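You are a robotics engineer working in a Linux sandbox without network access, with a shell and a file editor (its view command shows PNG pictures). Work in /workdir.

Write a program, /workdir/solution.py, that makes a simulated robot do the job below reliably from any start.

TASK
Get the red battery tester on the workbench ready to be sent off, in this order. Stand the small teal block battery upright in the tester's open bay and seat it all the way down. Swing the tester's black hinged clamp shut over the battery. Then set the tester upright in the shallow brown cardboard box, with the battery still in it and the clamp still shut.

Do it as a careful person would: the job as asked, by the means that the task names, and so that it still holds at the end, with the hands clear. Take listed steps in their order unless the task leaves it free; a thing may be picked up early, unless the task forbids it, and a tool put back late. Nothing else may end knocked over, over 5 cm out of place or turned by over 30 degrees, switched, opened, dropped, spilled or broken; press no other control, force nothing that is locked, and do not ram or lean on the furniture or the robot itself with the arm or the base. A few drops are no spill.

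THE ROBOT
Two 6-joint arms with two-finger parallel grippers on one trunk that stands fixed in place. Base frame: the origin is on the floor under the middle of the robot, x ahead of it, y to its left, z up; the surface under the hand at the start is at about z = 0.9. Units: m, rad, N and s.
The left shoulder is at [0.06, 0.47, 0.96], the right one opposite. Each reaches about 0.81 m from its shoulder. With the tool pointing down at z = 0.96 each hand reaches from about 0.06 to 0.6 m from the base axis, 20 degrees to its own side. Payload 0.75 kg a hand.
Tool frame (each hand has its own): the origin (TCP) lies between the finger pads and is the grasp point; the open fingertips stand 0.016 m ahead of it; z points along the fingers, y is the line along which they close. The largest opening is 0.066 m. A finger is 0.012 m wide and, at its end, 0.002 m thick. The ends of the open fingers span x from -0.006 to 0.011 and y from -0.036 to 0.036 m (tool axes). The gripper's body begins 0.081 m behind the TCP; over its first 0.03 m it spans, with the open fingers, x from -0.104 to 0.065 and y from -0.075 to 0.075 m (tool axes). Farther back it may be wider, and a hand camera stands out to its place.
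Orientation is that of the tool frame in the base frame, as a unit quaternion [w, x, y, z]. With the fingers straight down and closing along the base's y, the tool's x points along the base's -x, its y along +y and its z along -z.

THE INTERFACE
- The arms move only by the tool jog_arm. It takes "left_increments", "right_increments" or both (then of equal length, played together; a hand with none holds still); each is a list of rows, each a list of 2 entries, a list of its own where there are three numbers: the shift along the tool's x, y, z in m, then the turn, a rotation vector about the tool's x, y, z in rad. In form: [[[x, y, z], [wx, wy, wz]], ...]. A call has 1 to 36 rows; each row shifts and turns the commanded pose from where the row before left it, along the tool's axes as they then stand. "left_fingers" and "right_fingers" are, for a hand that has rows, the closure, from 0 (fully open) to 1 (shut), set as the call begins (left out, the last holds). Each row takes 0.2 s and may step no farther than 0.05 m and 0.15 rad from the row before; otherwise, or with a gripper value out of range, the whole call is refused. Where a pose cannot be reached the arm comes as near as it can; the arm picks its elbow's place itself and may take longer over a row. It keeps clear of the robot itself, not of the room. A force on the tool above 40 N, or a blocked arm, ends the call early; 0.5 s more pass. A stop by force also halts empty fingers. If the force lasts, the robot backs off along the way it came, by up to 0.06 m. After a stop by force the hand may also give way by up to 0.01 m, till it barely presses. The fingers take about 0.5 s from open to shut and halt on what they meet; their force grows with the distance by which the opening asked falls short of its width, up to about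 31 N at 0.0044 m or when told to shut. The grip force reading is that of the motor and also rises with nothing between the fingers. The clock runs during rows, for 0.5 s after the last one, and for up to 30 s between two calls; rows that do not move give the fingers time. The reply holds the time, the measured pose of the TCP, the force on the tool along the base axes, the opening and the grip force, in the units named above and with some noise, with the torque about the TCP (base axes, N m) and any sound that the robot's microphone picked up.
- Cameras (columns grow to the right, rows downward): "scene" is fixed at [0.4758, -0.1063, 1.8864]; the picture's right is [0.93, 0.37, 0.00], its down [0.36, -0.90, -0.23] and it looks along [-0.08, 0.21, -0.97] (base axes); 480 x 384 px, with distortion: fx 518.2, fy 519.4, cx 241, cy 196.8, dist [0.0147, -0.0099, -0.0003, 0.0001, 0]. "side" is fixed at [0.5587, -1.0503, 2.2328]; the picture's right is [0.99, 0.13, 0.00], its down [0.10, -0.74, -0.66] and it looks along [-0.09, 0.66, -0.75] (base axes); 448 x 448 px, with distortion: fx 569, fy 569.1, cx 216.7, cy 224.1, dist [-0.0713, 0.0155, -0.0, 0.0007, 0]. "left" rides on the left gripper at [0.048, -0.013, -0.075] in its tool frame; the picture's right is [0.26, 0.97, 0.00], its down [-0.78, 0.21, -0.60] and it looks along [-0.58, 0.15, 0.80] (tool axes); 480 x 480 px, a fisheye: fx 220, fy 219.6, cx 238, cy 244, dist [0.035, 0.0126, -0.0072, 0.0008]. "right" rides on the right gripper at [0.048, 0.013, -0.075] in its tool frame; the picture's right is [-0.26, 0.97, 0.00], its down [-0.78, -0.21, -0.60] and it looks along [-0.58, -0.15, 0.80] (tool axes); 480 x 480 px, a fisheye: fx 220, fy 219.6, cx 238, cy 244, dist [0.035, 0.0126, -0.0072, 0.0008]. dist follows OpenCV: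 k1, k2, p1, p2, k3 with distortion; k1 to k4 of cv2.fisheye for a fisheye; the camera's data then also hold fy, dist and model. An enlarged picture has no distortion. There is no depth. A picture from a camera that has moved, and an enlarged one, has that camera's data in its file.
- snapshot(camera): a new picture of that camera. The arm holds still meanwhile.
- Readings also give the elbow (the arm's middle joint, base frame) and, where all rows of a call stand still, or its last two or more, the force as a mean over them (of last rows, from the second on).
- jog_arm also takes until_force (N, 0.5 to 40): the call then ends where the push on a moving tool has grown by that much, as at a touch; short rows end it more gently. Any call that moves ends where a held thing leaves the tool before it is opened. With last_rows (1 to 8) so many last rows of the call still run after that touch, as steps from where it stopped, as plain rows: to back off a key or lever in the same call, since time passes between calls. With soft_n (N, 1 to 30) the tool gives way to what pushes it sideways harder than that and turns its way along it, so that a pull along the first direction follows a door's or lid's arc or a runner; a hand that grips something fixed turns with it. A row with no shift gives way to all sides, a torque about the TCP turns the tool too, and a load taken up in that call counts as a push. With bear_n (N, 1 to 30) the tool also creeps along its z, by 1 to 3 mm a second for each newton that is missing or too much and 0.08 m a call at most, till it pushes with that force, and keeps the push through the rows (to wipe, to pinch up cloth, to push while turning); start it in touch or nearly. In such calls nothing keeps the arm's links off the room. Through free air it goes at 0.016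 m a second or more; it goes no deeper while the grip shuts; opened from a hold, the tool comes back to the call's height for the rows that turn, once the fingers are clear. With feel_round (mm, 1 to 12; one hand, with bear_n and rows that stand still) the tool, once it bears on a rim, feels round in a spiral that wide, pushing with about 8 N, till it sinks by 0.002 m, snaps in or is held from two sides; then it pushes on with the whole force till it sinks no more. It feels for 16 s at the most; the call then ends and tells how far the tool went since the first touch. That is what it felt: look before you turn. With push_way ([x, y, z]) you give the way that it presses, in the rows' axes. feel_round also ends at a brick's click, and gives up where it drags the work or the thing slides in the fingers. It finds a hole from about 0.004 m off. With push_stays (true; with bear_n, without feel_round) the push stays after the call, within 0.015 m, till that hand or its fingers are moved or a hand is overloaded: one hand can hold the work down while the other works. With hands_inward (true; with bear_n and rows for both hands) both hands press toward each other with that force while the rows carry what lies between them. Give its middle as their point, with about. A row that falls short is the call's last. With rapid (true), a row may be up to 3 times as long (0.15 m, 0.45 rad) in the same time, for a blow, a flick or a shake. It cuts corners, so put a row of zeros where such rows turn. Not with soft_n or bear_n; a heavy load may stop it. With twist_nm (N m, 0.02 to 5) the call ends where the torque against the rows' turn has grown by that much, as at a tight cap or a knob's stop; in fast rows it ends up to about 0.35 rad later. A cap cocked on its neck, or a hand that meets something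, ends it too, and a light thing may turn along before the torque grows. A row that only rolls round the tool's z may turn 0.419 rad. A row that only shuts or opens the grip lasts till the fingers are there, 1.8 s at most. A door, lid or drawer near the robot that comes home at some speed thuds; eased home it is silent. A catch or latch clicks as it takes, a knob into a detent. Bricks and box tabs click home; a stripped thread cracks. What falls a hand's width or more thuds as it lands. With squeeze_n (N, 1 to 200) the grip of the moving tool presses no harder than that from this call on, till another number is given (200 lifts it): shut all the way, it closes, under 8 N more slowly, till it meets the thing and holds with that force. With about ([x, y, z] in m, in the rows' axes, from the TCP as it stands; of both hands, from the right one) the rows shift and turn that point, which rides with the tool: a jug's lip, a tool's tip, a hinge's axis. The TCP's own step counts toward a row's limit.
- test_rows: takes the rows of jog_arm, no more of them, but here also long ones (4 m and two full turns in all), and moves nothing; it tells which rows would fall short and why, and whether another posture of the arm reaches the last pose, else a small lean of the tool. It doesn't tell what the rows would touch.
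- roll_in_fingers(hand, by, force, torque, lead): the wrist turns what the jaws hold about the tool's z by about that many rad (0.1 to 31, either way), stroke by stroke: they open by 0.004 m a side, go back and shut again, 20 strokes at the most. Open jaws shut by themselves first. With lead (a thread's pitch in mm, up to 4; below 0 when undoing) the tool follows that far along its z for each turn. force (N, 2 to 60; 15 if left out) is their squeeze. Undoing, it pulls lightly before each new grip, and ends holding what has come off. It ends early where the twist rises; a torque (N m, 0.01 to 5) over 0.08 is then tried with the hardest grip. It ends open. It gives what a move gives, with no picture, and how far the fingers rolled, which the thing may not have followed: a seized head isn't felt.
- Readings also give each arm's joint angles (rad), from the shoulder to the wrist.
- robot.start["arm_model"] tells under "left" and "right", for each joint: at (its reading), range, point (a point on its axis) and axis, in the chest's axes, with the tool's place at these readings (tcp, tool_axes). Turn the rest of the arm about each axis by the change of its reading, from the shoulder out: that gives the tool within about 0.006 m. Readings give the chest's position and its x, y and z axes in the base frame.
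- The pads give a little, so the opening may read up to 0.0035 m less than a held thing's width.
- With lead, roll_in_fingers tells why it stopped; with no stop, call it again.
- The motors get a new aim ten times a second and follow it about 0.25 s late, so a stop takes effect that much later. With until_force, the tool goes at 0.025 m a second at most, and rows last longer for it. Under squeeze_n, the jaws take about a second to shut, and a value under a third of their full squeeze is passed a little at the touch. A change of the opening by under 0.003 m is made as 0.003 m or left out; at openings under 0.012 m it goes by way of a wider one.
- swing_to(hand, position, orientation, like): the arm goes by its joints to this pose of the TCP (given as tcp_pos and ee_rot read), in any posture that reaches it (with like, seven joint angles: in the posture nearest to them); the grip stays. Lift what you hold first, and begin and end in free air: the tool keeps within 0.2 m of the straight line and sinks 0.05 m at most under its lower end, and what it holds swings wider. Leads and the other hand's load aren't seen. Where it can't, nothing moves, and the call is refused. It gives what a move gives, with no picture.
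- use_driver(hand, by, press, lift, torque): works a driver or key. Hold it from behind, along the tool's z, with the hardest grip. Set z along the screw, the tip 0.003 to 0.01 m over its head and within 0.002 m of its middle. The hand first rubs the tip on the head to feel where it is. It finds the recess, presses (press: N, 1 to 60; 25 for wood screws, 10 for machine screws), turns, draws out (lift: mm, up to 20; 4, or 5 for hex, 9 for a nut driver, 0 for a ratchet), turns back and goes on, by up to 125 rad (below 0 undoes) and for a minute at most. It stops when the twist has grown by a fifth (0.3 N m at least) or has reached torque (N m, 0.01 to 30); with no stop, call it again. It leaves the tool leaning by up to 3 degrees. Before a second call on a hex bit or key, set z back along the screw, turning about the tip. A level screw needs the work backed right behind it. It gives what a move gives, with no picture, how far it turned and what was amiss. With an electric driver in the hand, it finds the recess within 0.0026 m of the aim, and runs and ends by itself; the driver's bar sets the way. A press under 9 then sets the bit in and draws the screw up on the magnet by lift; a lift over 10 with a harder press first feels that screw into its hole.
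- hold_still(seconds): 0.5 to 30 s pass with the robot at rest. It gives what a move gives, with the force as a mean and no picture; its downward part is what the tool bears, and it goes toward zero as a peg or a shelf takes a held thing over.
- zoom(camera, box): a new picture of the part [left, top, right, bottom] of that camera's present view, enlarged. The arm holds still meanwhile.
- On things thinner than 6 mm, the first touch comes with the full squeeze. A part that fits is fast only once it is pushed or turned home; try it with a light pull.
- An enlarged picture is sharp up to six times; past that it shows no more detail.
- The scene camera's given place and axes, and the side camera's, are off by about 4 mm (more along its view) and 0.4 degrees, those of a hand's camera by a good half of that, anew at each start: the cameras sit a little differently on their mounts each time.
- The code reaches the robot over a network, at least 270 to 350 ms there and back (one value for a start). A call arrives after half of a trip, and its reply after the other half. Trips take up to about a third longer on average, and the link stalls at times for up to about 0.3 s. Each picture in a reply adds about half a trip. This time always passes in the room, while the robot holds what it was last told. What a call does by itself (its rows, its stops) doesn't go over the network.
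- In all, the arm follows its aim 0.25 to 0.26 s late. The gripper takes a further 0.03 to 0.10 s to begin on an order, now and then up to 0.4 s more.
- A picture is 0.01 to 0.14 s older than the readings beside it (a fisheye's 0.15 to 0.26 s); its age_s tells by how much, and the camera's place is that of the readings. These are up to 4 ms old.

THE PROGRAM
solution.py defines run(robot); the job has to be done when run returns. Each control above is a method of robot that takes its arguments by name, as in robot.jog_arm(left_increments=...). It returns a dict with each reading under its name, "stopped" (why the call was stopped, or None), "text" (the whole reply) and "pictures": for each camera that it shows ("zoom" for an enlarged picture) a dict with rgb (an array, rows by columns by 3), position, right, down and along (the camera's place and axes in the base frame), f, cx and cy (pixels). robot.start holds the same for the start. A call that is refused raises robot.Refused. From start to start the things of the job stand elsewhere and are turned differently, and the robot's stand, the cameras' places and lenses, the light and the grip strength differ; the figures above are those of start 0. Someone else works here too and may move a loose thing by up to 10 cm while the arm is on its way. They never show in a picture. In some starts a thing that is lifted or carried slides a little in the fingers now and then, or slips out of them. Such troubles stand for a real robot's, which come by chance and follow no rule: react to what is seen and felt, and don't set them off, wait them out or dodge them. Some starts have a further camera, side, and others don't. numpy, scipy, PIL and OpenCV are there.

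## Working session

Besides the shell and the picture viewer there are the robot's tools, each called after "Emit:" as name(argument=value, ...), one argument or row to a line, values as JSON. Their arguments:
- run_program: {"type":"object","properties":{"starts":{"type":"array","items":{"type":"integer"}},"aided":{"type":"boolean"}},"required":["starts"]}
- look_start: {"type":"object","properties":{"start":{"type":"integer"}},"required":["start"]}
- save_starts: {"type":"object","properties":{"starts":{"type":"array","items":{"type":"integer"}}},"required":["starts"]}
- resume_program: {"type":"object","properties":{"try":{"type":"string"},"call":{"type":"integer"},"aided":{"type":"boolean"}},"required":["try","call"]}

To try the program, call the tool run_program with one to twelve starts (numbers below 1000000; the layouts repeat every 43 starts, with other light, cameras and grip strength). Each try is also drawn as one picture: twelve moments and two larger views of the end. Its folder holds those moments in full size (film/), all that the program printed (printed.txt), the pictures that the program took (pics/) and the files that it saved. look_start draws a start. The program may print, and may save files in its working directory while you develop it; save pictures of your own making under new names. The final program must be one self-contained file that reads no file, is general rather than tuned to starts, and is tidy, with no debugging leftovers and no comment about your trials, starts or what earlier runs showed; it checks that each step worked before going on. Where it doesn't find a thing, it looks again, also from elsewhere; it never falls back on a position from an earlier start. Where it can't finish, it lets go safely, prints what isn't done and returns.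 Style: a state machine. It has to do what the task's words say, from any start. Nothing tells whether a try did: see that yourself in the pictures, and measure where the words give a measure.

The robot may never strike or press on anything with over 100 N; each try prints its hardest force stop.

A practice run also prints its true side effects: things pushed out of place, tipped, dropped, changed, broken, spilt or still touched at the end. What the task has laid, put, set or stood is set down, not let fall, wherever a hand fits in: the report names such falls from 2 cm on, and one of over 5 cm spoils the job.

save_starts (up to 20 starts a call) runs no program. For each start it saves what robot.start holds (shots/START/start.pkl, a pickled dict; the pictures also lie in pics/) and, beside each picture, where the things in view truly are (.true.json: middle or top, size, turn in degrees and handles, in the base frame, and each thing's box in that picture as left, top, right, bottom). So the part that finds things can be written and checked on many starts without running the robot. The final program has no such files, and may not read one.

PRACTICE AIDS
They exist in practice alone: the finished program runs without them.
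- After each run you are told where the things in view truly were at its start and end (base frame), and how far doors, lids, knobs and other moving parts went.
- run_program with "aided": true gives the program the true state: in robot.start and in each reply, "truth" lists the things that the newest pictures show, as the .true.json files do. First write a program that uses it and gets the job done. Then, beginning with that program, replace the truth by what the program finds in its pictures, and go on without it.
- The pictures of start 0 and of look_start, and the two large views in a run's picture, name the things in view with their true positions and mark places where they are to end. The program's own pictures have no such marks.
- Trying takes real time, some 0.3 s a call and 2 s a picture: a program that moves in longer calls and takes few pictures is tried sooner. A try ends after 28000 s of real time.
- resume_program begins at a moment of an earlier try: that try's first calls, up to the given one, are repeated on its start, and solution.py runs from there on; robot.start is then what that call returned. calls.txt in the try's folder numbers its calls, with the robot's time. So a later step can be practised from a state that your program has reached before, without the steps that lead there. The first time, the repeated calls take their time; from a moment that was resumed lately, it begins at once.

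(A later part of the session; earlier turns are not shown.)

```bash
cd /workdir && cat src/b_pic.py
```

```text
# ---------------------------------------------------------------- pictures

class Picture:
    """One picture with its lens; place is the camera's pose in the base frame as far as it is known."""

    def __init__(self, data):
        self.rgb = np.asarray(data["rgb"]).astype(np.float32)
        self.focus = np.array([data["f"], data.get("fy", data["f"])], float)
        self.centre = np.array([data["cx"], data["cy"]], float)
        self.fisheye = data.get("model") == "fisheye"
        self.dist = np.array(data.get("dist", np.zeros(5)), float)
        axes = np.array([data["right"], data["down"], data["along"]], float).T
        self.place = pose(Rotation.from_matrix(axes).as_matrix(), data["position"])
        self.size = np.array(self.rgb.shape[1::-1])
        self.smooth = cv2.GaussianBlur(self.rgb, (0, 0), 0.8)
        self.clear = np.ones(self.rgb.shape[:2], np.uint8)
        self.on_hand = False

    def project(self, points):
        """Pixels of points given in the camera's frame."""
        k = self.dist
        if self.fisheye:
            radius = np.linalg.norm(points[..., :2], axis=-1, keepdims=True) + 1e-12
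            angle = np.minimum(np.arctan2(radius, points[..., 2:]), 1.6)
            plane = points[..., :2] / radius * angle * np.polyval([*k[3::-1], 1], angle ** 2)
        else:
            plane = points[..., :2] / np.maximum(points[..., 2:], 1e-3)
            square = np.minimum((plane ** 2).sum(-1, keepdims=True), 1.5)
            plane = plane * (1 + k[0] * square + k[1] * square ** 2)
        return plane * self.focus + self.centre

    def pixels(self, points):
        """Pixels of points given in the base frame."""
        return self.project(apply(inverse(self.place), points))

    def sample(self, image, pixels, outside=0.0):
        return map_coordinates(image, [pixels[..., 1], pixels[..., 0]], order=1, cval=outside)

    def cover(self, points, margin=0, mask=None):
        """Marks the convex hull of these points of the camera's frame as hiding what is behind."""
        hull = cv2.convexHull(np.clip(self.project(points), -5000, 5000).astype(np.int32))
        mask = self.clear if mask is None else mask
        cv2.fillConvexPoly(mask, hull, 0)
        if margin:
            cv2.polylines(mask, [hull], True, 0, 2 * margin)

    def cover_fingers(self, mount, opening):
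        self.on_hand = True
        for finger in apply(inverse(mount), finger_slices(opening)):
            for near, far in zip(finger[:-1], finger[1:]):
                self.cover(np.vstack([near, far]), int(0.02 * self.focus[0]))

    def top_view(self, image, middle, half, cell, z):
        """The image laid on the level plane at height z; rows follow y and columns x."""
        steps = np.arange(-round(half / cell), round(half / cell) + 1) * cell
        x, y = np.meshgrid(middle[0] + steps, middle[1] + steps)
        where = self.pixels(np.stack([x, y, np.full_like(x, z)], -1)).astype(np.float32)
        return cv2.remap(image.astype(np.float32), where[..., 0], where[..., 1], cv2.INTER_LINEAR), x, y

    def chroma(self):
        """Green against red and blue against green; neither changes much with the light."""
        r, g, b = np.moveaxis(np.log(self.smooth + 6), -1, 0)
        return g - r, b - g

    def red(self):
        green, blue = self.chroma()
        return (green < -0.7) & (blue > 0.45 * green - 0.1)

    def teal(self):
        green, blue = self.chroma()
        return (green > 0.15) & (blue < np.minimum(0.06, 0.6 * green - 0.24))

    def brown(self):
        green, blue = self.chroma()
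        return (green > -0.62) & (green < -0.1) & (blue < -0.27)

    def blackness(self):
        green, blue = self.chroma()
        return np.clip((green + blue + 0.95) / 0.5, 0, 1) * (green < 0.3) * (self.smooth.max(-1) < 110)

    def darkness(self):
        return -25 * np.log(self.smooth[..., :2].sum(-1) + 20)

    def channels(self):
        """Pictures in which the case, the battery, its terminals, the display, the rim and black parts stand out."""
        r, g, b = np.moveaxis(self.smooth, -1, 0)
        near_teal = cv2.dilate(self.teal().astype(np.uint8), np.ones((9, 9))) > 0
        teal = np.where(near_teal, np.minimum(g - r - 0.8 * np.maximum(b - g, 0), 35), np.nan)
        return [np.minimum(r - 1.5 * g, 50), teal, -teal, g - 0.3 * r, b, 25 * np.minimum(sum(self.chroma()), 0)]


RED, TEAL, METAL, PALE, SILVER, GREY = range(6)
WORK_MIDDLE = (0.55, 0.17)


# ---------------------------------------------------------------- fitting shapes to edges
# An edge sample is a row: point, direction of the edge, outward direction, channel.

def edge_samples(start, along, length, outward, channel, spacing):
    count = max(2, int(length / spacing))
    points = start + np.outer((np.arange(count) + 0.5) / count * length, along)
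    return np.c_[points, np.tile(np.r_[along, outward, channel], (count, 1))]


def outline(cuboid, radius, eye, channel, spacing=3 * MM, glances=(0.0,)):
    """The outline of a cuboid with rounded edges as seen from eye.

    A glossy face loses its colour when it is seen at less than some glancing angle, whose sine lies among
    the glances; only the edges are given that bound the colour at all of them.
    """
    low, high = grown(cuboid, -radius)
    rows = [np.zeros((0, 10))]
    for a, side_b, side_c, turn in itertools.product(range(3), (-1, 1), (-1, 1), (-1, 1)):
        b, c = (a + 1) % 3, (a + 2) % 3
        start = np.where(EYE[b] * side_b + EYE[c] * side_c > 0, high, low)
        ray = (start - eye) * (1 - EYE[a])
        length = np.hypot(np.linalg.norm(ray), (low[a] + high[a]) / 2 - eye[a])
        ratios = np.minimum((radius + length * np.array(glances)) / (np.linalg.norm(ray) + 1e-9), 1)[:, None]
        normals = turn * np.cross(EYE[a], unit(ray)) * np.sqrt(1 - ratios ** 2) - unit(ray) * ratios
        if (normals[:, [b, c]] * [side_b, side_c] > 0).all():
            rows.append(edge_samples(start + normals[0] * radius, EYE[a], high[a] - low[a], normals[0], channel,
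                                     spacing))
    return np.vstack(rows)


def top_edges(cuboid, channel, way=1, spacing=2 * MM):
    rows = []
    for a, side in itertools.product((0, 1), (0, 1)):
        start = cuboid[1].copy()
        start[a], start[1 - a] = cuboid[0, a] + MM, cuboid[side, 1 - a]
        length = cuboid[1, a] - cuboid[0, a] - 2 * MM
        rows.append(edge_samples(start, EYE[a], length, EYE[1 - a] * (2 * side - 1) * way, channel, spacing))
    return np.vstack(rows)


def round_edges(cuboid, eye, channel):
    """The outline, seen from eye, of the upright cylinder that fills the cuboid."""
    middle, outward = cuboid.mean(0), rot(np.outer(np.arange(16) * np.pi / 8, UP))[:, 0]
    points = middle + outward * (cuboid[1] - middle)
    points[:, 2] = np.where(dot(eye - points, outward) > 0, *cuboid[:, 2])
    return np.c_[points, np.cross(UP, outward), outward, np.full(16, channel)]


def crosses(points, ends, solids):
    """Which of the segments from points to ends pass through one of the solids."""
    hit = np.zeros(len(points), bool)
    for T, (low, high) in solids:
        starts = apply(inverse(T), points)
        rays = apply(inverse(T), ends) - starts + 1e-12
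        a, b = (low - starts) / rays, (high - starts) / rays
        enter, leave = np.minimum(a, b).max(1), np.maximum(a, b).min(1)
        hit |= (leave > np.maximum(enter, 2 * MM / np.linalg.norm(rays, axis=1))) & (enter < 1)
    return hit


def unhidden(rows, eye, in_front, behind=()):
    points = rows[:, :3]
    return rows[~crosses(points, eye, in_front) & ~crosses(points, 2 * points - eye, behind)]


def clamp_edges(eye, angle):
    T = clamp_frame(angle)
    eye, rows = apply(inverse(T), eye), []
    for part, other, radius in ((CLAMP_PLATE, CLAMP_TAB, MM), (CLAMP_TAB, CLAMP_PLATE, 2 * MM)):
        rows.append(unhidden(outline(part, radius, eye, GREY), eye, [(HERE, other)], [(HERE, other)]))
    rows = np.vstack(rows)
    return np.c_[apply(T, rows[:, :3]), rows[:, 3:6] @ T[:3, :3].T, rows[:, 6:9] @ T[:3, :3].T, rows[:, 9]]


def tester_edges(eye, clamp=None, loaded=False):
    post, collar, button = ([(HERE, part)] for part in (POST, grown(COLLAR, -0.4 * MM), BUTTON))
    edges = unhidden(np.vstack([
        unhidden(outline(CASE, 5 * MM, eye, RED), eye, (), post + collar + button),
        unhidden(outline(POST, 0.5 * MM, eye, RED), eye, (), [(HERE, grown(CASE, MM))] + collar),
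        unhidden(top_edges(DISPLAY, PALE), eye, post + collar),
        unhidden(np.vstack([top_edges(COLLAR, SILVER), top_edges(BAY, SILVER, -1)]), eye, post),
        unhidden(np.vstack([round_edges(part, eye, GREY) for part in (BUTTON, *LAMPS)]), eye, post + collar)]),
        eye, [(HERE, BATTERY + SEAT)] * loaded)
    if clamp is None:
        return edges
    grey = [(HERE, part) for part in [COLLAR, DISPLAY, BUTTON] + [BATTERY + SEAT] * loaded]
    return np.vstack([unhidden(edges, eye, clamp_solids(clamp)), unhidden(clamp_edges(eye, clamp), eye, post, grey)])


def battery_edges(eye, in_front=(), marked=True):
    edges = outline(BATTERY, 1.5 * MM, eye, TEAL, 1.5 * MM, (0.14, 0.3))
    if marked and eye[2] > BATTERY[1, 2]:
        rims = np.vstack([round_edges(part, eye, METAL) for part in TERMINALS])
        rims = rims[crosses(rims[:, :3], 2 * rims[:, :3] - eye, [(HERE, grown(BATTERY, -0.5 * MM))])]
        edges = np.vstack([unhidden(edges, eye, [(HERE, part) for part in TERMINALS]), rims])
    return unhidden(edges, eye, in_front)


def match_edges(picture, seen, edges, reach):
    """Looks across each visible edge for the step in its channel: edges, pixels, normals, strengths."""
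    at = picture.project(apply(seen, edges[:, :3]))
    keep = picture.sample(picture.clear, at) > 0.5
    edges, at = edges[keep], at[keep]
    along = unit(picture.project(apply(seen, edges[:, :3] + 1e-4 * edges[:, 3:6])) - at)
    outward = picture.project(apply(seen, edges[:, :3] + 1e-4 * edges[:, 6:9])) - at
    normal = np.c_[-along[:, 1], along[:, 0]]
    normal *= np.sign((normal * outward).sum(1))[:, None]
    step = max(0.5, reach / 30)
    offsets = np.arange(-reach - 2 * step, reach + 2.01 * step, step)
    grid = (at[:, None, None] + normal[:, None, None] * offsets[:, None, None]
            + along[:, None, None] * np.array([[-1.5], [0], [1.5]]))
    profile = np.zeros(grid.shape[:2])
    for index, channel in enumerate(picture.channels):
        own = edges[:, 9] == index
        profile[own] = picture.sample(channel, grid[own], np.nan).mean(2)
    outermost = edges[:, 9] <= TEAL
    profile[outermost] = np.fmax.accumulate(profile[outermost, ::-1], 1)[:, ::-1]
    offsets = offsets[1:-1]
    drop = np.nan_to_num(profile[:, :-2] - profile[:, 2:])
    best = np.argmax(drop * np.exp(-0.5 * (offsets / reach) ** 2), 1)
    strength = drop[np.arange(len(edges)), best]
    weight = np.clip(drop - 0.6 * strength[:, None], 0, None) * (abs(offsets - offsets[best, None]) <= 5 * step)
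    found = (weight * offsets).sum(1) / (weight.sum(1) + 1e-9)
    return edges, at + normal * found[:, None], normal, strength


class Fit:
    """A shape's pose in the camera's frame, with the number and share of its visible edges that agree."""

    def __init__(self, picture, start, edges_from, spread, reaches=(12, 8, 5, 3, 3), pivot=np.zeros(3)):
        self.picture, self.share, self.count = picture, 0.0, 0
        self.seen = start
        state = np.zeros(6)

        def moved(x):
            return start @ pose(rot(x[3:]), x[:3] + pivot - rot(x[3:]) @ pivot)

        for reach in reaches:
            edges = edges_from(inverse(self.seen)[:3, 3])
            edges, found, normal, strength = match_edges(picture, self.seen, edges, reach)
            usable = strength > 2.5
            if usable.sum() < 12:
                self.share, self.count = 0.0, 0
                return

            def miss(x):
                return ((picture.project(apply(moved(x), edges[:, :3])) - found) * normal).sum(1)

            for _ in range(4):
                residual = miss(state)
                slope = np.array([miss(state + d) - residual for d in np.eye(6) * 1e-5]).T / 1e-5
                weight = usable / (1 + (residual / (reach / 5)) ** 2) / max(4.0, reach)
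                normal_matrix = slope.T @ (slope * weight[:, None]) + np.diag(spread ** -2.0)
                state = state - np.linalg.solve(normal_matrix, slope.T @ (weight * residual) + state / spread ** 2)
            self.seen = moved(state)
            agree = usable & (abs(miss(state)) < 1.3)
            self.share, self.count = agree.mean(), agree.sum()
            self.doubt = np.sqrt(np.diag(np.linalg.inv(normal_matrix)))

    @property
    def pose(self):
        return self.picture.place @ self.seen

    @property
    def worth(self):
        return self.share * min(self.count / 40, 1)


def best_fit(fits):
    """The best of these fits, which are tried only until one leaves no doubt."""
    best = None
    for fit in fits:
        if fit is not None and (best is None or fit.worth > best.worth):
            best = fit
            if fit.worth > 0.78:
                break
    return best


def spread_for(picture):
    """How far a thing that stands on the bench may seem to be off a first guess in this picture."""
    if picture.on_hand:
        return np.array([20 * MM, 20 * MM, 15 * MM, 5 * DEG, 5 * DEG, 10 * DEG])
    return np.array([20 * MM, 20 * MM, 2 * MM, 0.5 * DEG, 0.5 * DEG, 10 * DEG])


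def blobs(mask, x, y, cell):
    """Area and middle of each patch of a mask over a top view, largest first."""
    count, labels = cv2.connectedComponents(mask.astype(np.uint8))
    found = [((labels == i).sum() * cell ** 2, np.array([x[labels == i].mean(), y[labels == i].mean()]))
             for i in range(1, count)]
    return sorted(found, key=lambda item: -item[0])


def match_silhouette(picture, mask, middle, parts, level, yaws, half, cell, scales=(0.92, 1.0, 1.08)):
    """Slides the shape's parts, each painted with its value, over the top view; gives the best poses."""
    evidence = np.where(mask, 1.0, -1.0) * picture.clear
    view, x, y = picture.top_view(evidence, middle, 1.6 * half, cell, BENCH + level)
    eye = picture.place[:3, 3] - [*middle, BENCH]
    size, found = round(half / cell), []
    for yaw, scale in itertools.product(yaws, scales if picture.on_hand else (1.0,)):
        canvas = np.zeros((2 * size + 1, 2 * size + 1), np.float32)
        for points, value in parts:
            points = points @ rot_z(yaw).T
            flat = eye[:2] + (points[:, :2] - eye[:2]) * (eye[2] - level) / np.maximum(eye[2] - points[:, 2:], 0.02)
            hull = cv2.convexHull(np.round((flat * scale / cell + size) * 16).astype(np.int32))
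            cv2.fillConvexPoly(canvas, hull, value, shift=4)
        score = cv2.matchTemplate(view, canvas, cv2.TM_CCORR)
        row, column = np.add(np.unravel_index(score.argmax(), score.shape), size)
        spot = np.array([x[row, column], y[row, column], BENCH + level])
        spot = picture.place[:3, 3] + (spot - picture.place[:3, 3]) / scale
        found.append((score.max() / abs(canvas).sum(), flat_pose(*spot[:2], yaw, spot[2] - level)))
    return [T for _, T in sorted(found, key=lambda item: -item[0])]


def reaches_for(picture, point, most):
    """Ever narrower search widths in pixels, beginning with what this length measures at the point."""
    pixels = most * picture.focus[0] / np.linalg.norm(point - picture.place[:3, 3])
    return np.r_[np.geomspace(max(pixels, 3), 3, 7), 3]


def fit_tester(picture, guess, clamp=None, loaded=False):
    return Fit(picture, inverse(picture.place) @ guess, lambda eye: tester_edges(eye, clamp, loaded),
               spread_for(picture), reaches_for(picture, guess[:3, 3], 11 * MM))


def fit_held_battery(picture, guess, tool):
    """The pads leave the battery free only to slide and turn in their plane, and mostly it does neither."""
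    def fit(T, slide, turn):
        across = abs(tool[:3, 1] @ T[:3, :3])
        spread = np.r_[(slide + (3 - slide) * across) * MM, (0.7 + (turn - 0.7) * across) * DEG]
        return Fit(picture, inverse(picture.place) @ T, battery_edges, spread,
                   reaches_for(picture, T[:3, 3], 8 * MM), apply(inverse(T), tool[:3, 3]))

    still = fit(guess, 1.0, 0.5)
    if still.worth > 0.75:
        return still
    moved = [fit(T, 4, 4) for T in slides(guess, tool)]
    return max([still] + moved, key=lambda found: found.worth + 0.12 * (found is still)
               - np.dot(gap_between(found.pose, guess), (3, 0.3)))


def slides(T, tool):
    """Poses that a held thing may have come to by sliding down and turning between the pads."""
    return [shifted(tool @ pose(rot([0, turn * DEG, 0])) @ inverse(tool) @ T, -drop * MM * UP)
            for drop in (0, 6, 12) for turn in (0, -12, 12)]


def fit_battery(picture, guess, in_front=(), spread=(15, 15, 6, 2, 2, 5), marked=True):
    """spread tells how far the guess may be off, in millimetres and degrees along the bench's axes."""
    spread = np.abs(np.reshape(spread, (2, 3)) @ abs(guess[:3, :3])) * [[MM], [DEG]]
    return Fit(picture, inverse(picture.place) @ guess, lambda eye: battery_edges(eye, in_front, marked),
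               spread.ravel(), reaches_for(picture, guess[:3, 3], 10 * MM), BATTERY.mean(0))


# ---------------------------------------------------------------- finding the things

def on_bench(x, y):
    return (x > 0.28) & (x < 0.83) & (y < 0.6)


def search_tester(picture, clamp=None, loaded=False):
    """Finds the tester anywhere on the bench in this picture; gives its best fit, or None."""
    view, x, y = picture.top_view(picture.red() * picture.clear, WORK_MIDDLE, 0.5, 3 * MM, BENCH + CASE[1, 2])
    mask = cv2.morphologyEx((view > 0.5).astype(np.uint8), cv2.MORPH_CLOSE, np.ones((5, 5)))
    patches = blobs(mask * on_bench(x, y), x, y, 3 * MM)
    if not patches or patches[0][0] < 15e-4:
        return None
    ring = corners(CASE + [[-0.012, -0.012, 0], [0.012, 0.012, 0]])
    parts = [(ring, -0.5), (corners(CASE), 0.5), (corners(DISPLAY), -1.5), (corners(BUTTON), -1.5),
             (corners(COLLAR)[1::2], -0.7), (corners(POST), 0.7)]
    guesses = match_silhouette(picture, picture.red(), patches[0][1], parts, CASE[1, 2],
                               np.arange(0, 360, 6) * DEG, 0.12, 2 * MM)
    other = next(T for T in guesses if abs(wrap(yaw_of(T) - yaw_of(guesses[0]))) > 30 * DEG)
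    return max((fit_tester(picture, T, clamp, loaded) for T in guesses[:4] + [other]), key=lambda fit: fit.share)


def silhouette(picture, seen, solids):
    """The pixels that these solids fill when their frame has this pose in the camera's."""
    mask = np.ones_like(picture.clear)
    for T, cuboid in solids:
        picture.cover(apply(seen @ T, corners(cuboid)), mask=mask)
    return mask == 0


def clamp_angle(picture, seen):
    """The angle at which the clamp covers the most black, and how black it is then.

    Its spring throws the clamp open or shut, so the angles between count for less.
    """
    black, rated = picture.blackness(), []
    known = (picture.clear > 0) & ~silhouette(picture, seen, [(HERE, BUTTON)])
    for angle in np.arange(0, 117, 1.5) * DEG:
        shape = silhouette(picture, seen, clamp_solids(angle)) & known
        if apply(inverse(seen @ clamp_frame(angle)), np.zeros(3))[2] < 0:
            shape &= ~silhouette(picture, seen, [(clamp_frame(angle), CLAMP_CONTACTS)])
        weight = 0.5 if 40 * DEG < angle < 103 * DEG else 1.0
        rated.append((weight * (black[shape] - 0.5).sum(), angle, black[shape].sum() / (shape.sum() + 30)))
    return max(rated)[1:]


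def battery_spots(pictures):
    """The places on the bench that look most like the battery, the likeliest first."""
    score, cell = 0.0, 3 * MM
    for picture in pictures:
        view, x, y = picture.top_view(picture.teal() * picture.clear, WORK_MIDDLE, 0.45, cell, BENCH + 24 * MM)
        score = score + np.clip(cv2.GaussianBlur(view, (0, 0), 4) - 2 * cv2.GaussianBlur(view, (0, 0), 14), 0, 0.3)
    score = cv2.GaussianBlur(score, (0, 0), 3) * on_bench(x, y)
    peaks = (score == cv2.dilate(score, np.ones((17, 17)))) & (score > 0.02)
    return np.c_[x[peaks], y[peaks]][np.argsort(-score[peaks])]


def search_battery(picture, middle, floor=0.0):
    """Finds the battery near this place in a close picture, standing or lying; gives its best fit."""
    mask = cv2.morphologyEx(picture.teal().astype(np.uint8), cv2.MORPH_CLOSE, np.ones((25, 25)))
    fits = []
    for rest in BATTERY_RESTS:
        rest = shifted(rest, floor * UP)
        parts = [(apply(rest, corners(grown(BATTERY, 5 * MM))), -0.5), (apply(rest, corners(BATTERY)), 1.0)]
        guesses = match_silhouette(picture, mask, middle, parts, floor + 15 * MM, np.arange(0, 180, 7.5) * DEG,
                                   0.07, MM, (1.0,))
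        other = next(T for T in guesses if abs(wrap(yaw_of(T) - yaw_of(guesses[0]), np.pi)) > 30 * DEG)
        fits += [fit_battery(picture, T @ rest, marked=False) for T in (guesses[0], other)]
    return max(fits, key=lambda fit: fit.worth)


def marked_way_round(fit):
    """Of the four poses that share the battery's outline, the one that its marks agree with, and its lead."""
    picture, middle = fit.picture, BATTERY.mean(0)
    red, teal, brown = (mask.astype(np.float32) for mask in (picture.red(), picture.teal(), picture.brown()))
    label = np.array(list(itertools.product(*(np.linspace(*PLUS_LABEL[:, a], n) for a, n in enumerate((6, 2, 6))))))
    circle = rot(np.outer(np.arange(16) * np.pi / 8, UP))[:, 0]
    found = []
    for turn in (np.zeros(3), *(np.pi * EYE)):
        seen = fit.seen @ pose(rot(turn), middle - rot(turn) @ middle)

        def share(mask, points):
            shown = unhidden(points, inverse(seen)[:3, 3], [(HERE, grown(BATTERY, -0.1 * MM))])
            at = picture.project(apply(seen, shown))
            return (picture.sample(mask, at) * picture.sample(picture.clear, at)).sum() / len(points)

        metal = [[share(1 - np.maximum(teal, brown), TERMINALS[0].mean(0) * [side, 1, 1] + MM * UP + radius * MM * circle)
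                  for radius in (1.5, 3.4)] for side in (1, -1)]
        found.append((3 * share(red, label) + (metal[0][0] + metal[1][0] + metal[1][1] - metal[0][1]) / 2, seen))
    found.sort(key=lambda item: -item[0])
    return picture.place @ found[0][1], found[0][0] - found[1][0]


def search_box(pictures):
    """Finds the box by the sharp lines of its rim and foot with plain brown inside; gives its pose and score."""
    cell, middle, layers = 2.5 * MM, np.array([0.55, -0.05]), 0.0
    for picture, level in itertools.product(pictures, (BOX[1, 2], BOX_FLOOR)):
        def view(image):
            return picture.top_view(image, middle, 0.52, cell, BENCH + level)[0]

        known = cv2.erode(view(picture.clear), np.ones((7, 7)))
        brown = view(picture.brown())
        dark = view(picture.darkness())
        fine = dark - cv2.GaussianBlur(dark, (0, 0), 2.0)
        slope = cv2.Sobel(fine, -1, 1, 0) / 4 + 1j * cv2.Sobel(fine, -1, 0, 1) / 4
        lines = slope ** 2 / (abs(slope) ** 2 + 4) * known * cv2.blur(brown, (5, 5)) * (1.0 if level > 0.03 else 0.6)
        plain = known * brown * (0.25 - np.minimum(abs(cv2.GaussianBlur(dark, (0, 0), 1.5)
                                                       - cv2.GaussianBlur(dark, (0, 0), 6)) / 3, 0.6))
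        layers = layers + np.dstack([lines.real, lines.imag, plain]).astype(np.float32)
    size, (long, short) = len(layers), np.round(BOX[1, :2] / cell - 0.6).astype(int)
    layers = cv2.GaussianBlur(layers, (0, 0), 1.0)
    best, found = -np.inf, None
    for yaw in np.arange(0, 180, 1.0) * DEG:
        turned = cv2.warpAffine(layers, cv2.getRotationMatrix2D((size // 2, size // 2), yaw / DEG, 1), (size, size))
        across = turned[..., 0] * np.cos(2 * yaw) + turned[..., 1] * np.sin(2 * yaw)
        ends = cv2.blur(np.maximum(across, 0), (1, 2 * short + 1))
        sides = cv2.blur(np.maximum(-across, 0), (2 * long + 1, 1))
        score = sum(np.roll(ends, way * long, 1) + np.roll(sides, way * short, 0) for way in (-1, 1)) / 4
        score = (score + cv2.blur(turned[..., 2], (2 * long - 15, 2 * short - 15)))[short:-short, long:-long]
        if score.max() > best:
            row, column = np.add(np.unravel_index(score.argmax(), score.shape), (short, long)) - size // 2
            best, found = score.max(), flat_pose(*(middle + rot_z(yaw)[:2, :2] @ [column * cell, row * cell]), yaw)
    return found, best / len(pictures)


def find_obstacles(pictures, known):
    """Upright blocks around whatever else stands on the bench: what is not brown from any side."""
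    cell, masks = 4 * MM, []
    for picture in pictures:
        clear = picture.clear.copy()
        for T, cuboid in known:
            picture.cover(apply(inverse(picture.place) @ T, corners(grown(cuboid, 6 * MM))), mask=clear)
        masks.append((clear, cv2.erode((picture.brown() * clear).astype(np.uint8), np.ones((3, 3)))))
    height, standing = 0.0, True
    for level in np.arange(1, 11) * 0.012:
        views = [[picture.top_view(mask, WORK_MIDDLE, 0.45, cell, BENCH + level) for mask in pair]
                 for picture, pair in zip(pictures, masks)]
        x, y = views[0][0][1:]
        clear, brown = (np.sum([view[index][0] > 0.5 for view in views], 0) for index in (0, 1))
        standing = standing & (clear >= 2) & (brown == 0) & on_bench(x - 0.04, y + 0.06) & on_bench(x, y)
        height = height + 0.012 * standing
    solids = []
    for low, high in ((0.02, 0.036), (0.04, 0.06), (0.065, 0.084), (0.09, 0.12)):
        count, labels = cv2.connectedComponents((height > low).astype(np.uint8))
        for own in (labels == index for index in range(1, count)):
            if own.sum() >= 6:
                middle, size, angle = cv2.minAreaRect(np.c_[x[own], y[own]].astype(np.float32))
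                top = np.array([*(np.array(size) / 2 + cell), min(height[own].max(), high) + 0.006])
                solids.append((flat_pose(*middle, angle * DEG), np.array([top * [-1, -1, 0], top])))
    return solids
```

```bash
cd /workdir && cat src/c_arm.py src/d_plan.py
```

```text
# ---------------------------------------------------------------- the arm

class Trouble(Exception):
    """A step did not work."""


class Reach:
    """Closed-form joint angles of the left arm, elbow up, for telling what it reaches."""

    def __init__(self, start):
        model = start["arm_model"]["left"]
        chest = pose(np.array(start["chest axes"], float).T, start["chest position"])
        self.shoulder, elbow, wrist, tcp = apply(chest, [model["point"][i] for i in (1, 3, 5)] + [model["tcp"]])
        self.upper, self.lower, self.hand = np.linalg.norm([elbow - self.shoulder, wrist - elbow, tcp - wrist], axis=1)
        used = [0, 1, 3, 4, 5, 6]
        self.limits = np.array(model["range"], float)[used]
        self.limits[3] = np.clip(self.limits[3], -1.6, 1.6)
        self.limits[4, 0] = 0.25
        self.zero = np.zeros(6)
        now = self.joints(chest @ pose(np.array(model["tool_axes"], float).T, model["tcp"]))[0]
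        self.zero[1:3] = (np.array(model["at"], float)[used] - now)[1:3]

    def bearing(self, point):
        return np.arctan2(point[..., 1] - self.shoulder[1], point[..., 0] - self.shoulder[0])

    def distance(self, point):
        return np.linalg.norm(point[..., :2] - self.shoulder[:2], axis=-1)

    def joints(self, T):
        """Joint angles for one or many poses, and how much farther the wrist could go from the shoulder."""
        x, y, z, tcp = np.moveaxis(T[..., :3, :], -1, 0)
        wrist = tcp - self.hand * z
        bearing, out, high = self.bearing(wrist), self.distance(wrist), wrist[..., 2] - self.shoulder[2]
        span, a, b = np.hypot(out, high), self.upper, self.lower
        bend = np.arccos(np.clip((span ** 2 - a ** 2 - b ** 2) / (2 * a * b), -1, 1))
        rise = np.arctan2(high, out) + np.arctan2(b * np.sin(bend), a + b * np.cos(bend))
        c, s = np.cos(bearing), np.sin(bearing)
        forearm = np.stack([c * np.cos(rise - bend), s * np.cos(rise - bend), np.sin(rise - bend)], -1)
        level, axis = np.stack([-s, c, 0 * c], -1), unit(np.cross(forearm, z))
        twist = np.arctan2(dot(np.cross(axis, level), forearm), dot(level, axis))
        pitch = np.arccos(np.clip(dot(forearm, z), -1, 1))
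        roll = np.arctan2(-dot(axis, x), dot(axis, y))
        return np.stack([-bearing, -rise, bend, twist, pitch, roll], -1) + self.zero, a + b - span

    def tool(self, angles):
        """The tool's pose at these joint angles."""
        swing, drop, bend, twist, pitch, roll = angles - self.zero
        upper = rot_z(-swing) @ rot([0, drop, 0])
        lower = upper @ rot([0, bend, 0])
        axes = lower @ rot([-twist, 0, 0]) @ rot([0, pitch + np.pi / 2, 0]) @ rot_z(-roll)
        return pose(axes, self.shoulder + self.upper * upper[:, 0] + self.lower * lower[:, 0] + self.hand * axes[:, 2])

    def room(self, T):
        """How much is left before a limit, in metres; a joint counts with 0.15 m for each radian."""
        angles, stretch = self.joints(T)
        spare = np.minimum(angles - self.limits[:, 0], self.limits[:, 1] - angles)
        return np.minimum(stretch, 0.15 * spare.min(-1))

    def path(self, A, B, step, turn):
        """Poses on a straight line from A to B; the tool rolls the way round that its joint allows."""
        flip = np.diag([-1.0, 1.0, -1.0])
        ends = np.array([np.r_[T[:3, 3], Rotation.from_matrix(T[:3, :3] @ flip).as_euler("ZXY")] for T in (A, B)])
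        roll = self.joints(B)[0][5] - self.joints(A)[0][5] + self.bearing(B[:3, 3]) - self.bearing(A[:3, 3])
        change = ends[1] - ends[0]
        change[3] = roll + wrap(change[3] - roll)
        count = int(max(np.linalg.norm(change[:3]) / step, np.linalg.norm(change[3:]) / turn)) + 1
        states = ends[0] + np.outer(np.arange(1, count + 1) / count, change)
        axes = Rotation.from_euler("ZXY", states[:, 3:]).as_matrix() @ flip
        return [pose(matrix, state[:3]) for matrix, state in zip(axes, states)]


class Hand:
    """The left hand. Its poses are true ones: the readings plus the error that the cameras have shown."""

    SLACK = np.array([0.004, 0.035, 0.016, 0.003, 0.006, 0.004])

    def __init__(self, robot):
        self.robot, self.reply = robot, robot.start
        self.reach = Reach(robot.start)
        self.aim, self.side = self.reading, np.full(6, 0.5)
        self.skew, self.offset = np.zeros(3), np.zeros(3)
        self.lens = Picture(robot.start["pictures"]["left"])
        self.mount = inverse(self.reading) @ self.lens.place

    @property
    def reading(self):
        w, x, y, z = self.reply["left_ee_rot"]
        return pose(Rotation.from_quat([x, y, z, w]).as_matrix(), self.reply["left_tcp_pos"])

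    @property
    def pose(self):
        return self.corrected(self.reading)

    @property
    def opening(self):
        return self.reply["left_opening"]

    def corrected(self, T, way=1):
        """True poses from read ones, or the other way round."""
        out = np.array(T, float).reshape(-1, 4, 4)
        error = rot(np.outer(self.reach.bearing(out[:, :3, 3]), UP)) @ self.skew
        out[:, :3, :3] = rot(way * error) @ out[:, :3, :3]
        out[:, :3, 3] += way * self.offset
        return out.reshape(np.shape(T))

    def room(self, T):
        return self.reach.room(self.corrected(T, -1))

    def correct_by(self, picture, seen, true):
        """Corrects the hand's pose so that a thing seen in its newest picture has this true pose."""
        fix = rot_vector(true[:3, :3] @ (picture.place @ seen)[:3, :3].T)
        self.skew = self.skew + rot_z(-self.reach.bearing(self.reading[:3, 3])) @ fix
        self.offset = self.offset + true[:3, 3] - (self.pose @ self.mount @ seen)[:3, 3]
        picture.place = self.pose @ self.mount

    def level_by(self, picture, seen, floor):
        """Corrects the hand's lean and height from a thing that stands level at this height."""
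        thing = picture.place @ seen
        fix = rot(np.cross(thing[:3, 2], UP))
        spot = self.pose[:3, 3] + fix @ (thing[:3, 3] - self.pose[:3, 3])
        self.correct_by(picture, seen, flat_pose(*spot[:2], yaw_of(fix @ thing[:3, :3]), floor))

    def play(self, aims, opening=None):
        """Sends the commanded pose through these poses, given as the motors read them."""
        options = {} if opening is None else {"left_fingers": float(np.clip(1 - opening / WIDEST, 0, 1))}
        rows = []
        for T in aims:
            distance, angle = gap_between(self.aim, T)
            count = int(max(distance / 0.048, angle / 0.145)) + 1
            for part in self.reach.path(self.aim, T, distance / (count - 0.01), 1) if count > 1 else [T]:
                step, self.aim = inverse(self.aim) @ part, part
                rows.append([step[:3, 3].tolist(), rot_vector(step[:3, :3]).tolist()])
        for first in range(0, len(rows), 36):
            self.reply = self.robot.jog_arm(left_increments=rows[first:first + 36], **options)
            if self.reply["stopped"] or "out of reach" in self.reply["text"]:
                self.aim = self.reading
                raise Trouble(f"the arm stopped short ({self.reply['stopped'] or 'out of reach'})")

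    def move(self, *targets, step=0.03, opening=None):
        """Goes through the targets in straight lines and eases to a halt.

        Friction makes each joint trail its aim, so the aim jumps across that slack where a joint turns back.
        """
        poses = [self.reading]
        for T in self.corrected(targets, -1):
            poses += self.reach.path(poses[-1], T, step, 0.11)
        if gap_between(*poses[-2:])[0] > 6 * MM:
            last = self.reach.path(*poses[-2:], gap_between(*poses[-2:])[0] / 5.99, 1)
            poses[-1:] = last[2], last[4], last[-1]
        wanted = self.reach.joints(np.array(poses))[0]
        lead = self.reach.joints(self.aim)[0] - wanted[0] - self.side * self.SLACK
        aims = []
        for before, angles in zip(wanted, wanted[1:]):
            self.side = np.clip(self.side + (angles - before) / 0.004, 0, 1)
            aims.append(self.reach.tool(angles + lead + self.side * self.SLACK))
        self.play(aims, opening)

    def is_at(self, target, within):
        """Whether the hand is at the target; it may be off twice as far in height as sideways."""
        return (np.linalg.norm((self.pose - target)[:3, 3] * [1, 1, 0.5]) < within
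                and gap_between(self.pose, target)[1] < 1.2 * DEG + 5 * within)

    def settle(self, target, within=1.5 * MM, tries=5):
        for _ in range(tries):
            if self.is_at(target, within):
                break
            self.move(target, step=0.01)
        return self.is_at(target, 2 * within)

    def grip(self, opening):
        self.play([self.aim] * 4, opening)

    def frame_around(self, points):
        """The part of the fisheye's view that holds these points, kept off its rim where it enlarges badly."""
        at = self.lens.project(apply(inverse(self.pose @ self.mount), points)) - self.lens.centre
        half = np.clip(np.ptp(at, axis=0).max() / 2 + 10, 45, 140)
        box = np.clip((at.min(0) + at.max(0)) / 2, -170, 170) + [[-half], [half]]
        far = abs(box).max(0)
        far *= min(1, 230 / np.linalg.norm(far))
        return (np.clip(box, -far, far) + self.lens.centre).astype(int).ravel().tolist()

    def look(self, points=None):
        """A picture from the hand's camera: the whole view, or enlarged around these points."""
        if points is None:
            data = self.robot.snapshot(camera="left")["pictures"]["left"]
        else:
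            data = self.robot.zoom(camera="left", box=self.frame_around(points))["pictures"]["zoom"]
        picture = Picture(data)
        picture.place, picture.reading = self.pose @ self.mount, self.reading
        picture.cover_fingers(self.mount, self.opening)
        return picture


# ---------------------------------------------------------------- keeping clear

def skin(cuboid, spacing):
    """Points spread over a cuboid's surface."""
    axes = [np.linspace(low, high, int((high - low) / spacing) + 2) for low, high in cuboid.T]
    points = np.stack(np.meshgrid(*axes), -1).reshape(-1, 3)
    return points[(np.isclose(points, cuboid[0]) | np.isclose(points, cuboid[1])).any(1)]


GRIPPER_BLOCKS = [block(-22, 24, -76, 76, -103, -75), block(24, 65, -27, 1, -94, -71),
                  block(-114, -50, -24, 24, -142, -95), block(-40, 32, -40, 40, -135, -86),
                  block(-33, 33, -33, 33, -230, -135)]
GRIPPER_BODY = np.vstack([skin(part, spacing * MM) for part, spacing in zip(GRIPPER_BLOCKS, (16, 14, 18, 25, 40))])
BENCH_TOP = (pose(EYE, (0.6, 0, BENCH)), block(-400, 400, -900, 900, -100, 0))
HOPELESS = 50.0
CARRY = 0.082


@functools.lru_cache(maxsize=None)
def gripper_points(opening):
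    slices = finger_slices(opening)
    slices = np.concatenate([slices, (slices[:, :, :2] + slices[:, :, 2:]) / 2], 2)
    between = [slices[:, :-1] * (1 - share) + slices[:, 1:] * share for share in (0, 1 / 3, 2 / 3)]
    return np.vstack([np.reshape(between, (-1, 3)), GRIPPER_BODY])


def skin_of(solids):
    return np.vstack([apply(T, skin(cuboid, 16 * MM)) for T, cuboid in solids])


def battery_showing(eye, clamp):
    """The points of a seated battery that show from this place in the tester's frame."""
    solids = tester_solids(HERE, clamp) + [(HERE, grown(BATTERY, -0.3 * MM) + SEAT)]
    return unhidden(skin(BATTERY, 3 * MM) + SEAT, eye, solids)


def clearance(poses, points, solids, most=0.06):
    """For each pose, the least distance of the points that it carries from the solids; negative inside."""
    poses = np.reshape(poses, (-1, 4, 4))
    least, extent = np.full(len(poses), most), np.linalg.norm(points, axis=1).max()
    for T, cuboid in solids:
        local, half = shifted(inverse(T), -cuboid.mean(0)) @ poses, (cuboid[1] - cuboid[0]) / 2
        near = np.linalg.norm(np.maximum(abs(local[:, :3, 3]) - half, 0), axis=1) < extent + least
        beyond = abs(local[near, :3, :3] @ points.T + local[near, :3, 3:]) - half[:, None]
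        gaps = np.sqrt((np.maximum(beyond, 0) ** 2).sum(1)) + np.minimum(beyond.max(1), 0)
        least[near] = np.minimum(least[near], gaps.min(1))
    return least


def shortfall_cost(have, wanted, least):
    return (np.maximum(wanted - have, 0) / (10 * MM)) ** 2 + HOPELESS * (have < least)


def gap_cost(gap):
    return shortfall_cost(gap, 24 * MM, 6 * MM)


# ---------------------------------------------------------------- ways to do each step

def tip_at(point, heading, tilt):
    """The tool's pose with its fingertips at the point."""
    axes = tool_axes(heading, tilt)
    return pose(axes, point - axes @ TIP)


def backed(T, distance):
    return shifted(T, -distance * T[:3, 2])


class Way:
    """One way to do a step: the tool's poses in the frame of the thing it works on, and its cost."""

    def __init__(self, poses, opening, cost, width=0.0):
        self.poses, self.opening, self.cost, self.width = np.array(poses), opening, cost, width

    def gap(self, frame, solids):
        return clearance(frame @ self.poses, gripper_points(self.opening), solids).min()


def grip_way(grip, opening, cost, width):
    return Way([backed(grip, 0.05), backed(grip, 0.022), grip], opening, cost, width)


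def views(point, distance, cost_of):
    """Ways to look at a point; cost_of rates the heading and the tilt."""
    return [Way([tip_at(point, heading, tilt) @ pose(EYE, (-0.018, 0, -distance))], WIDEST, cost_of(heading, tilt))
            for heading in np.arange(0, 360, 20) * DEG for tilt in np.array([5, 20, 35, 50]) * DEG]


def tester_grips(clamp):
    """Grips across the bay's collar, or across the collar and the post."""
    ways = []
    for (x, y, heading, cost), tilt in itertools.product(
            ((34, 20, 90, 0.0), (34, 23, -90, 0.3), (33, 29, 0, 1.0), (34, 29, 180, 1.2)), np.arange(0, 56, 5) * DEG):
        grip = tip_at(np.array([x, y, 33.5 + 6 * np.sin(tilt)]) * MM, heading * DEG, tilt)
        way = grip_way(grip, 56 * MM if heading % 180 else 53 * MM, cost + (tilt / (50 * DEG)) ** 2, 40.5 * MM)
        if way.gap(HERE, [(HERE, BUTTON)]) > 4 * MM and way.gap(HERE, clamp_solids(clamp)) > 3 * MM:
            ways.append(way)
    return ways


def battery_grip(heading, tilt, depth=19 * MM):
    """A grip in the battery's frame; a heading along its y takes it by the narrow faces."""
    grip = tip_at(np.array([0, 0, BATTERY[1, 2] - depth]) + rot_z(heading)[:, 0] * MM * np.sin(tilt), heading, tilt)
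    width = 2 * abs(grip[:3, 1]) @ BATTERY[1]
    return grip_way(grip, round(width + 24 * MM, 3), 0.0, width)


def insertion_way(grip, width, cost=0.0):
    """Brings the battery, held with this grip, over the bay and down into it, and draws back."""
    seated = shifted(grip, SEAT)
    above = shifted(seated, 0.026 * UP)
    front = shifted(above, np.cross(grip[:3, 1], UP) * -0.03 + 0.012 * UP)
    return Way([front, above, seated, backed(seated, 0.045)], round(width + 8 * MM, 3), cost, width)


def insertions():
    ways = []
    for heading, tilts, depth, cost in ((90, range(10, 51, 5), 19, 0.0), (0, range(30, 51, 5), 13, 1.5),
                                        (180, range(30, 51, 5), 13, 2.0)):
        for tilt in np.array(tilts) * DEG:
            take = battery_grip(heading * DEG, tilt, depth * MM)
            ways.append(insertion_way(take.poses[-1], take.width, cost + ((tilt - 25 * DEG) / (20 * DEG)) ** 2))
            ways[-1].take = take
    return ways


def clamp_pushes():
    """Ways to lay the inside of one open finger behind the clamp and draw it along its arc."""
    ways = []
    for side, skew, tilt in itertools.product((1, -1), np.arange(-40, 41, 20) * DEG, np.arange(15, 61, 15) * DEG):
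        axes = tool_axes(np.arctan2(np.sin(skew), side * np.cos(skew)), tilt)
        pad = TIP + [0, side * WIDEST / 2, -12 * MM]
        lead = 4 * MM + 9 * MM * abs(np.tan(skew))
        spots = [apply(clamp_frame(angle * DEG), [0, -50 * MM, 0]) + [0, lead + extra * MM, 0]
                 for angle, extra in ((115, 20), (115, 0), (100, 0), (85, 0), (70, 0), (55, 0), (42, 0))]
        poses = [pose(axes, spot - axes @ pad) for spot in spots]
        way = Way([backed(poses[0], 0.05)] + poses + [backed(poses[-1], 0.05)], WIDEST,
                  (skew / (35 * DEG)) ** 2 + (tilt / (40 * DEG) - 1) ** 2)
        if (Way(way.poses[:2], WIDEST, 0).gap(HERE, tester_solids(HERE, CLAMP_OPEN)) > 5 * MM
                and way.gap(HERE, tester_solids(HERE, 0.0)) > 8 * MM):
            ways.append(way)
    return ways


# ---------------------------------------------------------------- planning

class Scene:
    """What is known of the things on the bench."""

    def __init__(self):
        self.tester = self.battery = self.box = None
        self.clamp, self.loaded = CLAMP_OPEN, False
        self.others = []

    @property
    def shut(self):
        return self.clamp < 9 * DEG

    def in_box(self, points, margin=0.0):
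        return self.box is not None and (abs(apply(inverse(self.box), points)[..., :2]) < BOX[1, :2] - margin).all()

    def floor_under(self, T):
        return BENCH + BOX_FLOOR * self.in_box(T[:3, 3])

    def shape(self, name, T=HERE):
        if name == "battery":
            return [(T, BATTERY)]
        return tester_solids(T, self.clamp) + [(T, BATTERY + SEAT)] * self.loaded

    def solids(self, *leave_out):
        solids = self.others + ([] if self.box is None else box_solids(self.box))
        for name, T in (("tester", self.tester), ("battery", None if self.loaded else self.battery)):
            if T is not None and name not in leave_out:
                solids = solids + self.shape(name, T)
        return solids


class Planner:
    """Chooses among the ways by what the arm reaches and what stands about."""

    def __init__(self, hand, scene):
        self.hand, self.scene = hand, scene
        self.insertions, self.pushes = insertions(), clamp_pushes()
        self.shut_grips, self.open_grips = tester_grips(0.0), tester_grips(CLAMP_OPEN)
        self.battery_grips = [battery_grip(heading * DEG, tilt * DEG)
                              for heading in (0, 90, 180, 270) for tilt in range(-135, 136, 15)]
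        self.open_views = views(np.array([15, 20, 45]) * MM, 0.145,
                                lambda heading, tilt: 1 - np.sin(heading) + (tilt / 0.5 - 1) ** 2)
        self.shut_views = views(np.array([15, 10, 45]) * MM, 0.145,
                                lambda heading, tilt: 3 * np.sin(heading) ** 2 + (tilt / 0.3 - 2) ** 2)
        self.battery_views = views(np.zeros(3), 0.12, lambda heading, tilt: (wrap(heading) / 1.5) ** 2 + tilt)
        self.top_views = views(np.zeros(3), 0.06, lambda heading, tilt: wrap(heading) ** 2 + tilt)
        self.box_views = views(np.zeros(3), 0.36, lambda heading, tilt: wrap(heading) ** 2 + (tilt / 0.6 - 1) ** 2)

    def pose_costs(self, poses):
        """The cost of tool poses by the arm's reach and by how low the gripper's body comes."""
        body = np.vstack([corners(part) for part in GRIPPER_BLOCKS[:3]])
        lowest = (poses[..., 2, :3] @ body.T).min(-1) + poses[..., 2, 3] - BENCH
        awkward = (poses[..., 2, 2] > -np.cos(62 * DEG)) | (abs(poses[..., 2, 1]) > 0.3)
        return (shortfall_cost(self.hand.room(poses), 28 * MM, 6 * MM)
                + shortfall_cost(lowest, 35 * MM, 10 * MM) + 2 * HOPELESS * awkward)

    def costs(self, ways, frames):
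        """For each frame and way, its cost without regard to what stands about."""
        poses = np.reshape(frames, (-1, 1, 1, 4, 4)) @ np.array([way.poses for way in ways])
        return self.pose_costs(poses).max(-1) + [way.cost for way in ways]

    def full_costs(self, ways, frame, solids):
        return self.costs(ways, frame)[0] + [gap_cost(way.gap(frame, solids)) for way in ways]

    def best(self, ways, frame, solids, extra=0.0):
        """The cheapest way, with its cost."""
        costs = self.costs(ways, frame)[0] + extra
        choice, least = None, np.inf
        for index in np.argsort(costs):
            if costs[index] >= least:
                break
            cost = costs[index] + gap_cost(ways[index].gap(frame, solids))
            if cost < least:
                choice, least = ways[index], cost
        return choice, least

    def facing(self, point):
        """A frame at the point with its x pointing away from the shoulder."""
        return pose(rot_z(self.hand.reach.bearing(point)), point)

    def resting_place(self, way):
        """The best place in the box for the tester when it is held in this way, with its cost."""
        box, yaws = self.scene.box, np.arange(0, 360, 10) * DEG
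        spots, costs = [], []
        for yaw, margins in itertools.product(yaws, itertools.product((0.016, 0.025, 0.04, 0.06), repeat=2)):
            room = BOX[1, :2] - BOX_WALL - abs(rot_z(yaw)[:2, :2]) @ CASE[1, :2] - margins
            T = flat_pose(0, 0, yaw, BOX_FLOOR)
            spots += [shifted(T, [*(room * signs), 0]) for signs in itertools.product((-1, 1), repeat=2)]
            costs += [sum((max(0.04 - margin, 0) / 0.018) ** 2 for margin in margins)] * 4
        spots = box @ np.array(spots)
        raised = np.array([way.poses[0], way.poses[-1], shifted(way.poses[-1], CARRY * UP)])
        costs = costs + self.pose_costs(spots[:, None] @ raised).max(-1)
        choice, least, solids = None, np.inf, box_solids(box) + self.scene.others
        for index in np.argsort(costs)[:100]:
            if costs[index] >= least:
                break
            cost = costs[index] + gap_cost(way.gap(spots[index], solids))
            if cost < least:
                choice, least = spots[index], cost
        return choice, least

    def boxing_costs(self):
        return np.array([self.resting_place(way)[1] for way in self.shut_grips])

    def taking_costs(self):
        return self.full_costs([way.take for way in self.insertions], self.scene.battery, self.scene.solids("battery"))

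    def tester_steps(self):
        """For each step still to be done on the tester, its ways and what each of them entails elsewhere."""
        steps = [(self.shut_grips, self.boxing_costs())]
        if not self.scene.shut:
            steps.append((self.pushes, 0.0))
        if not self.scene.loaded:
            steps.append((self.insertions, np.minimum(self.taking_costs(), 4.0)))
        return steps

    def battery_steps(self):
        inserting = self.full_costs(self.insertions, self.scene.tester, self.scene.solids("tester", "battery"))
        return [([way.take for way in self.insertions], inserting - inserting.min())]

    def outlook(self, steps, frame, solids):
        return sum(self.best(ways, frame, solids, extra)[1] for ways, extra in steps)

    def shift(self, name, grips, steps, rests, limit):
        """The best way to put a thing elsewhere on the bench before these steps: grip and place, or None."""
        now, solids = getattr(self.scene, name), self.scene.solids(name)
        taking = self.full_costs(grips, now, solids)
        grips, taking = [way for way, cost in zip(grips, taking) if cost < HOPELESS], taking[taking < HOPELESS]
        places = np.array([flat_pose(now[0, 3] + dx, now[1, 3] + dy, yaw) @ rest for rest in rests
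                           for yaw in np.arange(0, 360, 15) * DEG
                           for dx, dy in itertools.product(np.arange(-6, 7) * 0.03, repeat=2)])
        points = skin_of(self.scene.shape(name))
        edge = 0.04 + abs(points[:, 0]).max()
        places = places[on_bench(places[:, 0, 3] - edge, places[:, 1, 3]) & (places[:, 0, 3] < 0.68)
                        & (self.hand.reach.distance(places[:, :3, 3]) < 0.62)]
        places = places[np.array([not self.scene.in_box(T[:3, 3]) for T in places], bool)]
        costs = shortfall_cost(clearance(places, points, solids), 35 * MM, 12 * MM)
        places, costs = places[costs < HOPELESS], costs[costs < HOPELESS]
        if not grips or not len(places):
            return None
        turns = np.arccos(np.clip((np.trace(now[:3, :3].T @ places[:, :3, :3], 0, 1, 2) - 1) / 2, -1, 1))
        costs += np.linalg.norm(places[:, :3, 3] - now[:3, 3], axis=1) / 0.15 + (turns / 2) ** 2
        rough = costs + (self.costs(grips, places) + taking).min(1)
        rough += sum((self.costs(ways, places) + extra).min(1) for ways, extra in steps)
        choice = None
        for index in np.argsort(rough)[:60]:
            if rough[index] >= limit:
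                break
            grip, cost = self.best(grips, places[index], solids, taking)
            cost += costs[index] + self.outlook(steps, places[index], solids)
            if cost < limit:
                choice, limit = (grip, places[index]), cost
        return choice

    def route_options(self, start, goal, points):
        """Straight on, up and over, and round the side."""
        reach = self.hand.reach

        def over(T, height, pull=0.0):
            rise = max(BENCH + height - apply(T, points)[:, 2].min(), 0)
            return shifted(T, rise * UP - min(pull, rise) * rot_z(reach.bearing(T[:3, 3]))[:, 0])

        yield [goal]
        for height, pull in itertools.product((0.02, 0.05, CARRY + 0.005, 0.13, 0.175), (0, 0.03, 0.08)):
            yield [over(start, height, pull), over(goal, height, pull), goal]
        for height, pull in itertools.product((0.11, 0.175), (0, 0.05)):
            yield [backed(start, 0.05), over(backed(start, 0.05), height, pull), over(goal, height, pull), goal]
        for height in (0.025, 0.06, CARRY + 0.005):
            between = reach.path(over(start, height), over(goal, height), 0.01, 0.05)
            for way, distance in itertools.product(np.arange(8) * np.pi / 4, (0.06, 0.13)):
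                aside = over(shifted(between[len(between) // 2], distance * rot_z(way)[:, 0]), height)
                yield [over(start, height), aside, over(goal, height), goal]

    def route(self, goal, points, solids, loaded=False):
        """Poses through which the hand, with these points riding on it, gets to the goal most safely."""
        start, choice, least = self.hand.pose, None, HOPELESS
        for vias in self.route_options(start, goal, points):
            poses = [start]
            for T in vias:
                poses += self.hand.reach.path(poses[-1], T, 0.015, 0.12)
            poses = np.array(poses)
            along = np.r_[0, np.cumsum(np.linalg.norm(np.diff(poses[:, :3, 3], axis=0), axis=1))]
            rooms = self.hand.room(poses)
            cost = (shortfall_cost(rooms, 12 * MM, min(rooms[0], rooms[-1], 3 * MM) - MM).max() + along[-1] / 0.2
                    + loaded * (poses[:, 2, 3].max() - BENCH) / 0.04)
            if cost < least:
                gaps = clearance(poses, points, solids)
                wanted = np.minimum(25 * MM, np.minimum(gaps[0] + 0.4 * along, gaps[-1] + 0.4 * (along[-1] - along)))
                cost += 4 * shortfall_cost(gaps, wanted, np.minimum(wanted - 8 * MM, 3 * MM)).max()
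            if cost < least:
                choice, least = vias, cost
        if choice is None:
            raise Trouble("no clear way for the hand")
        return choice
```

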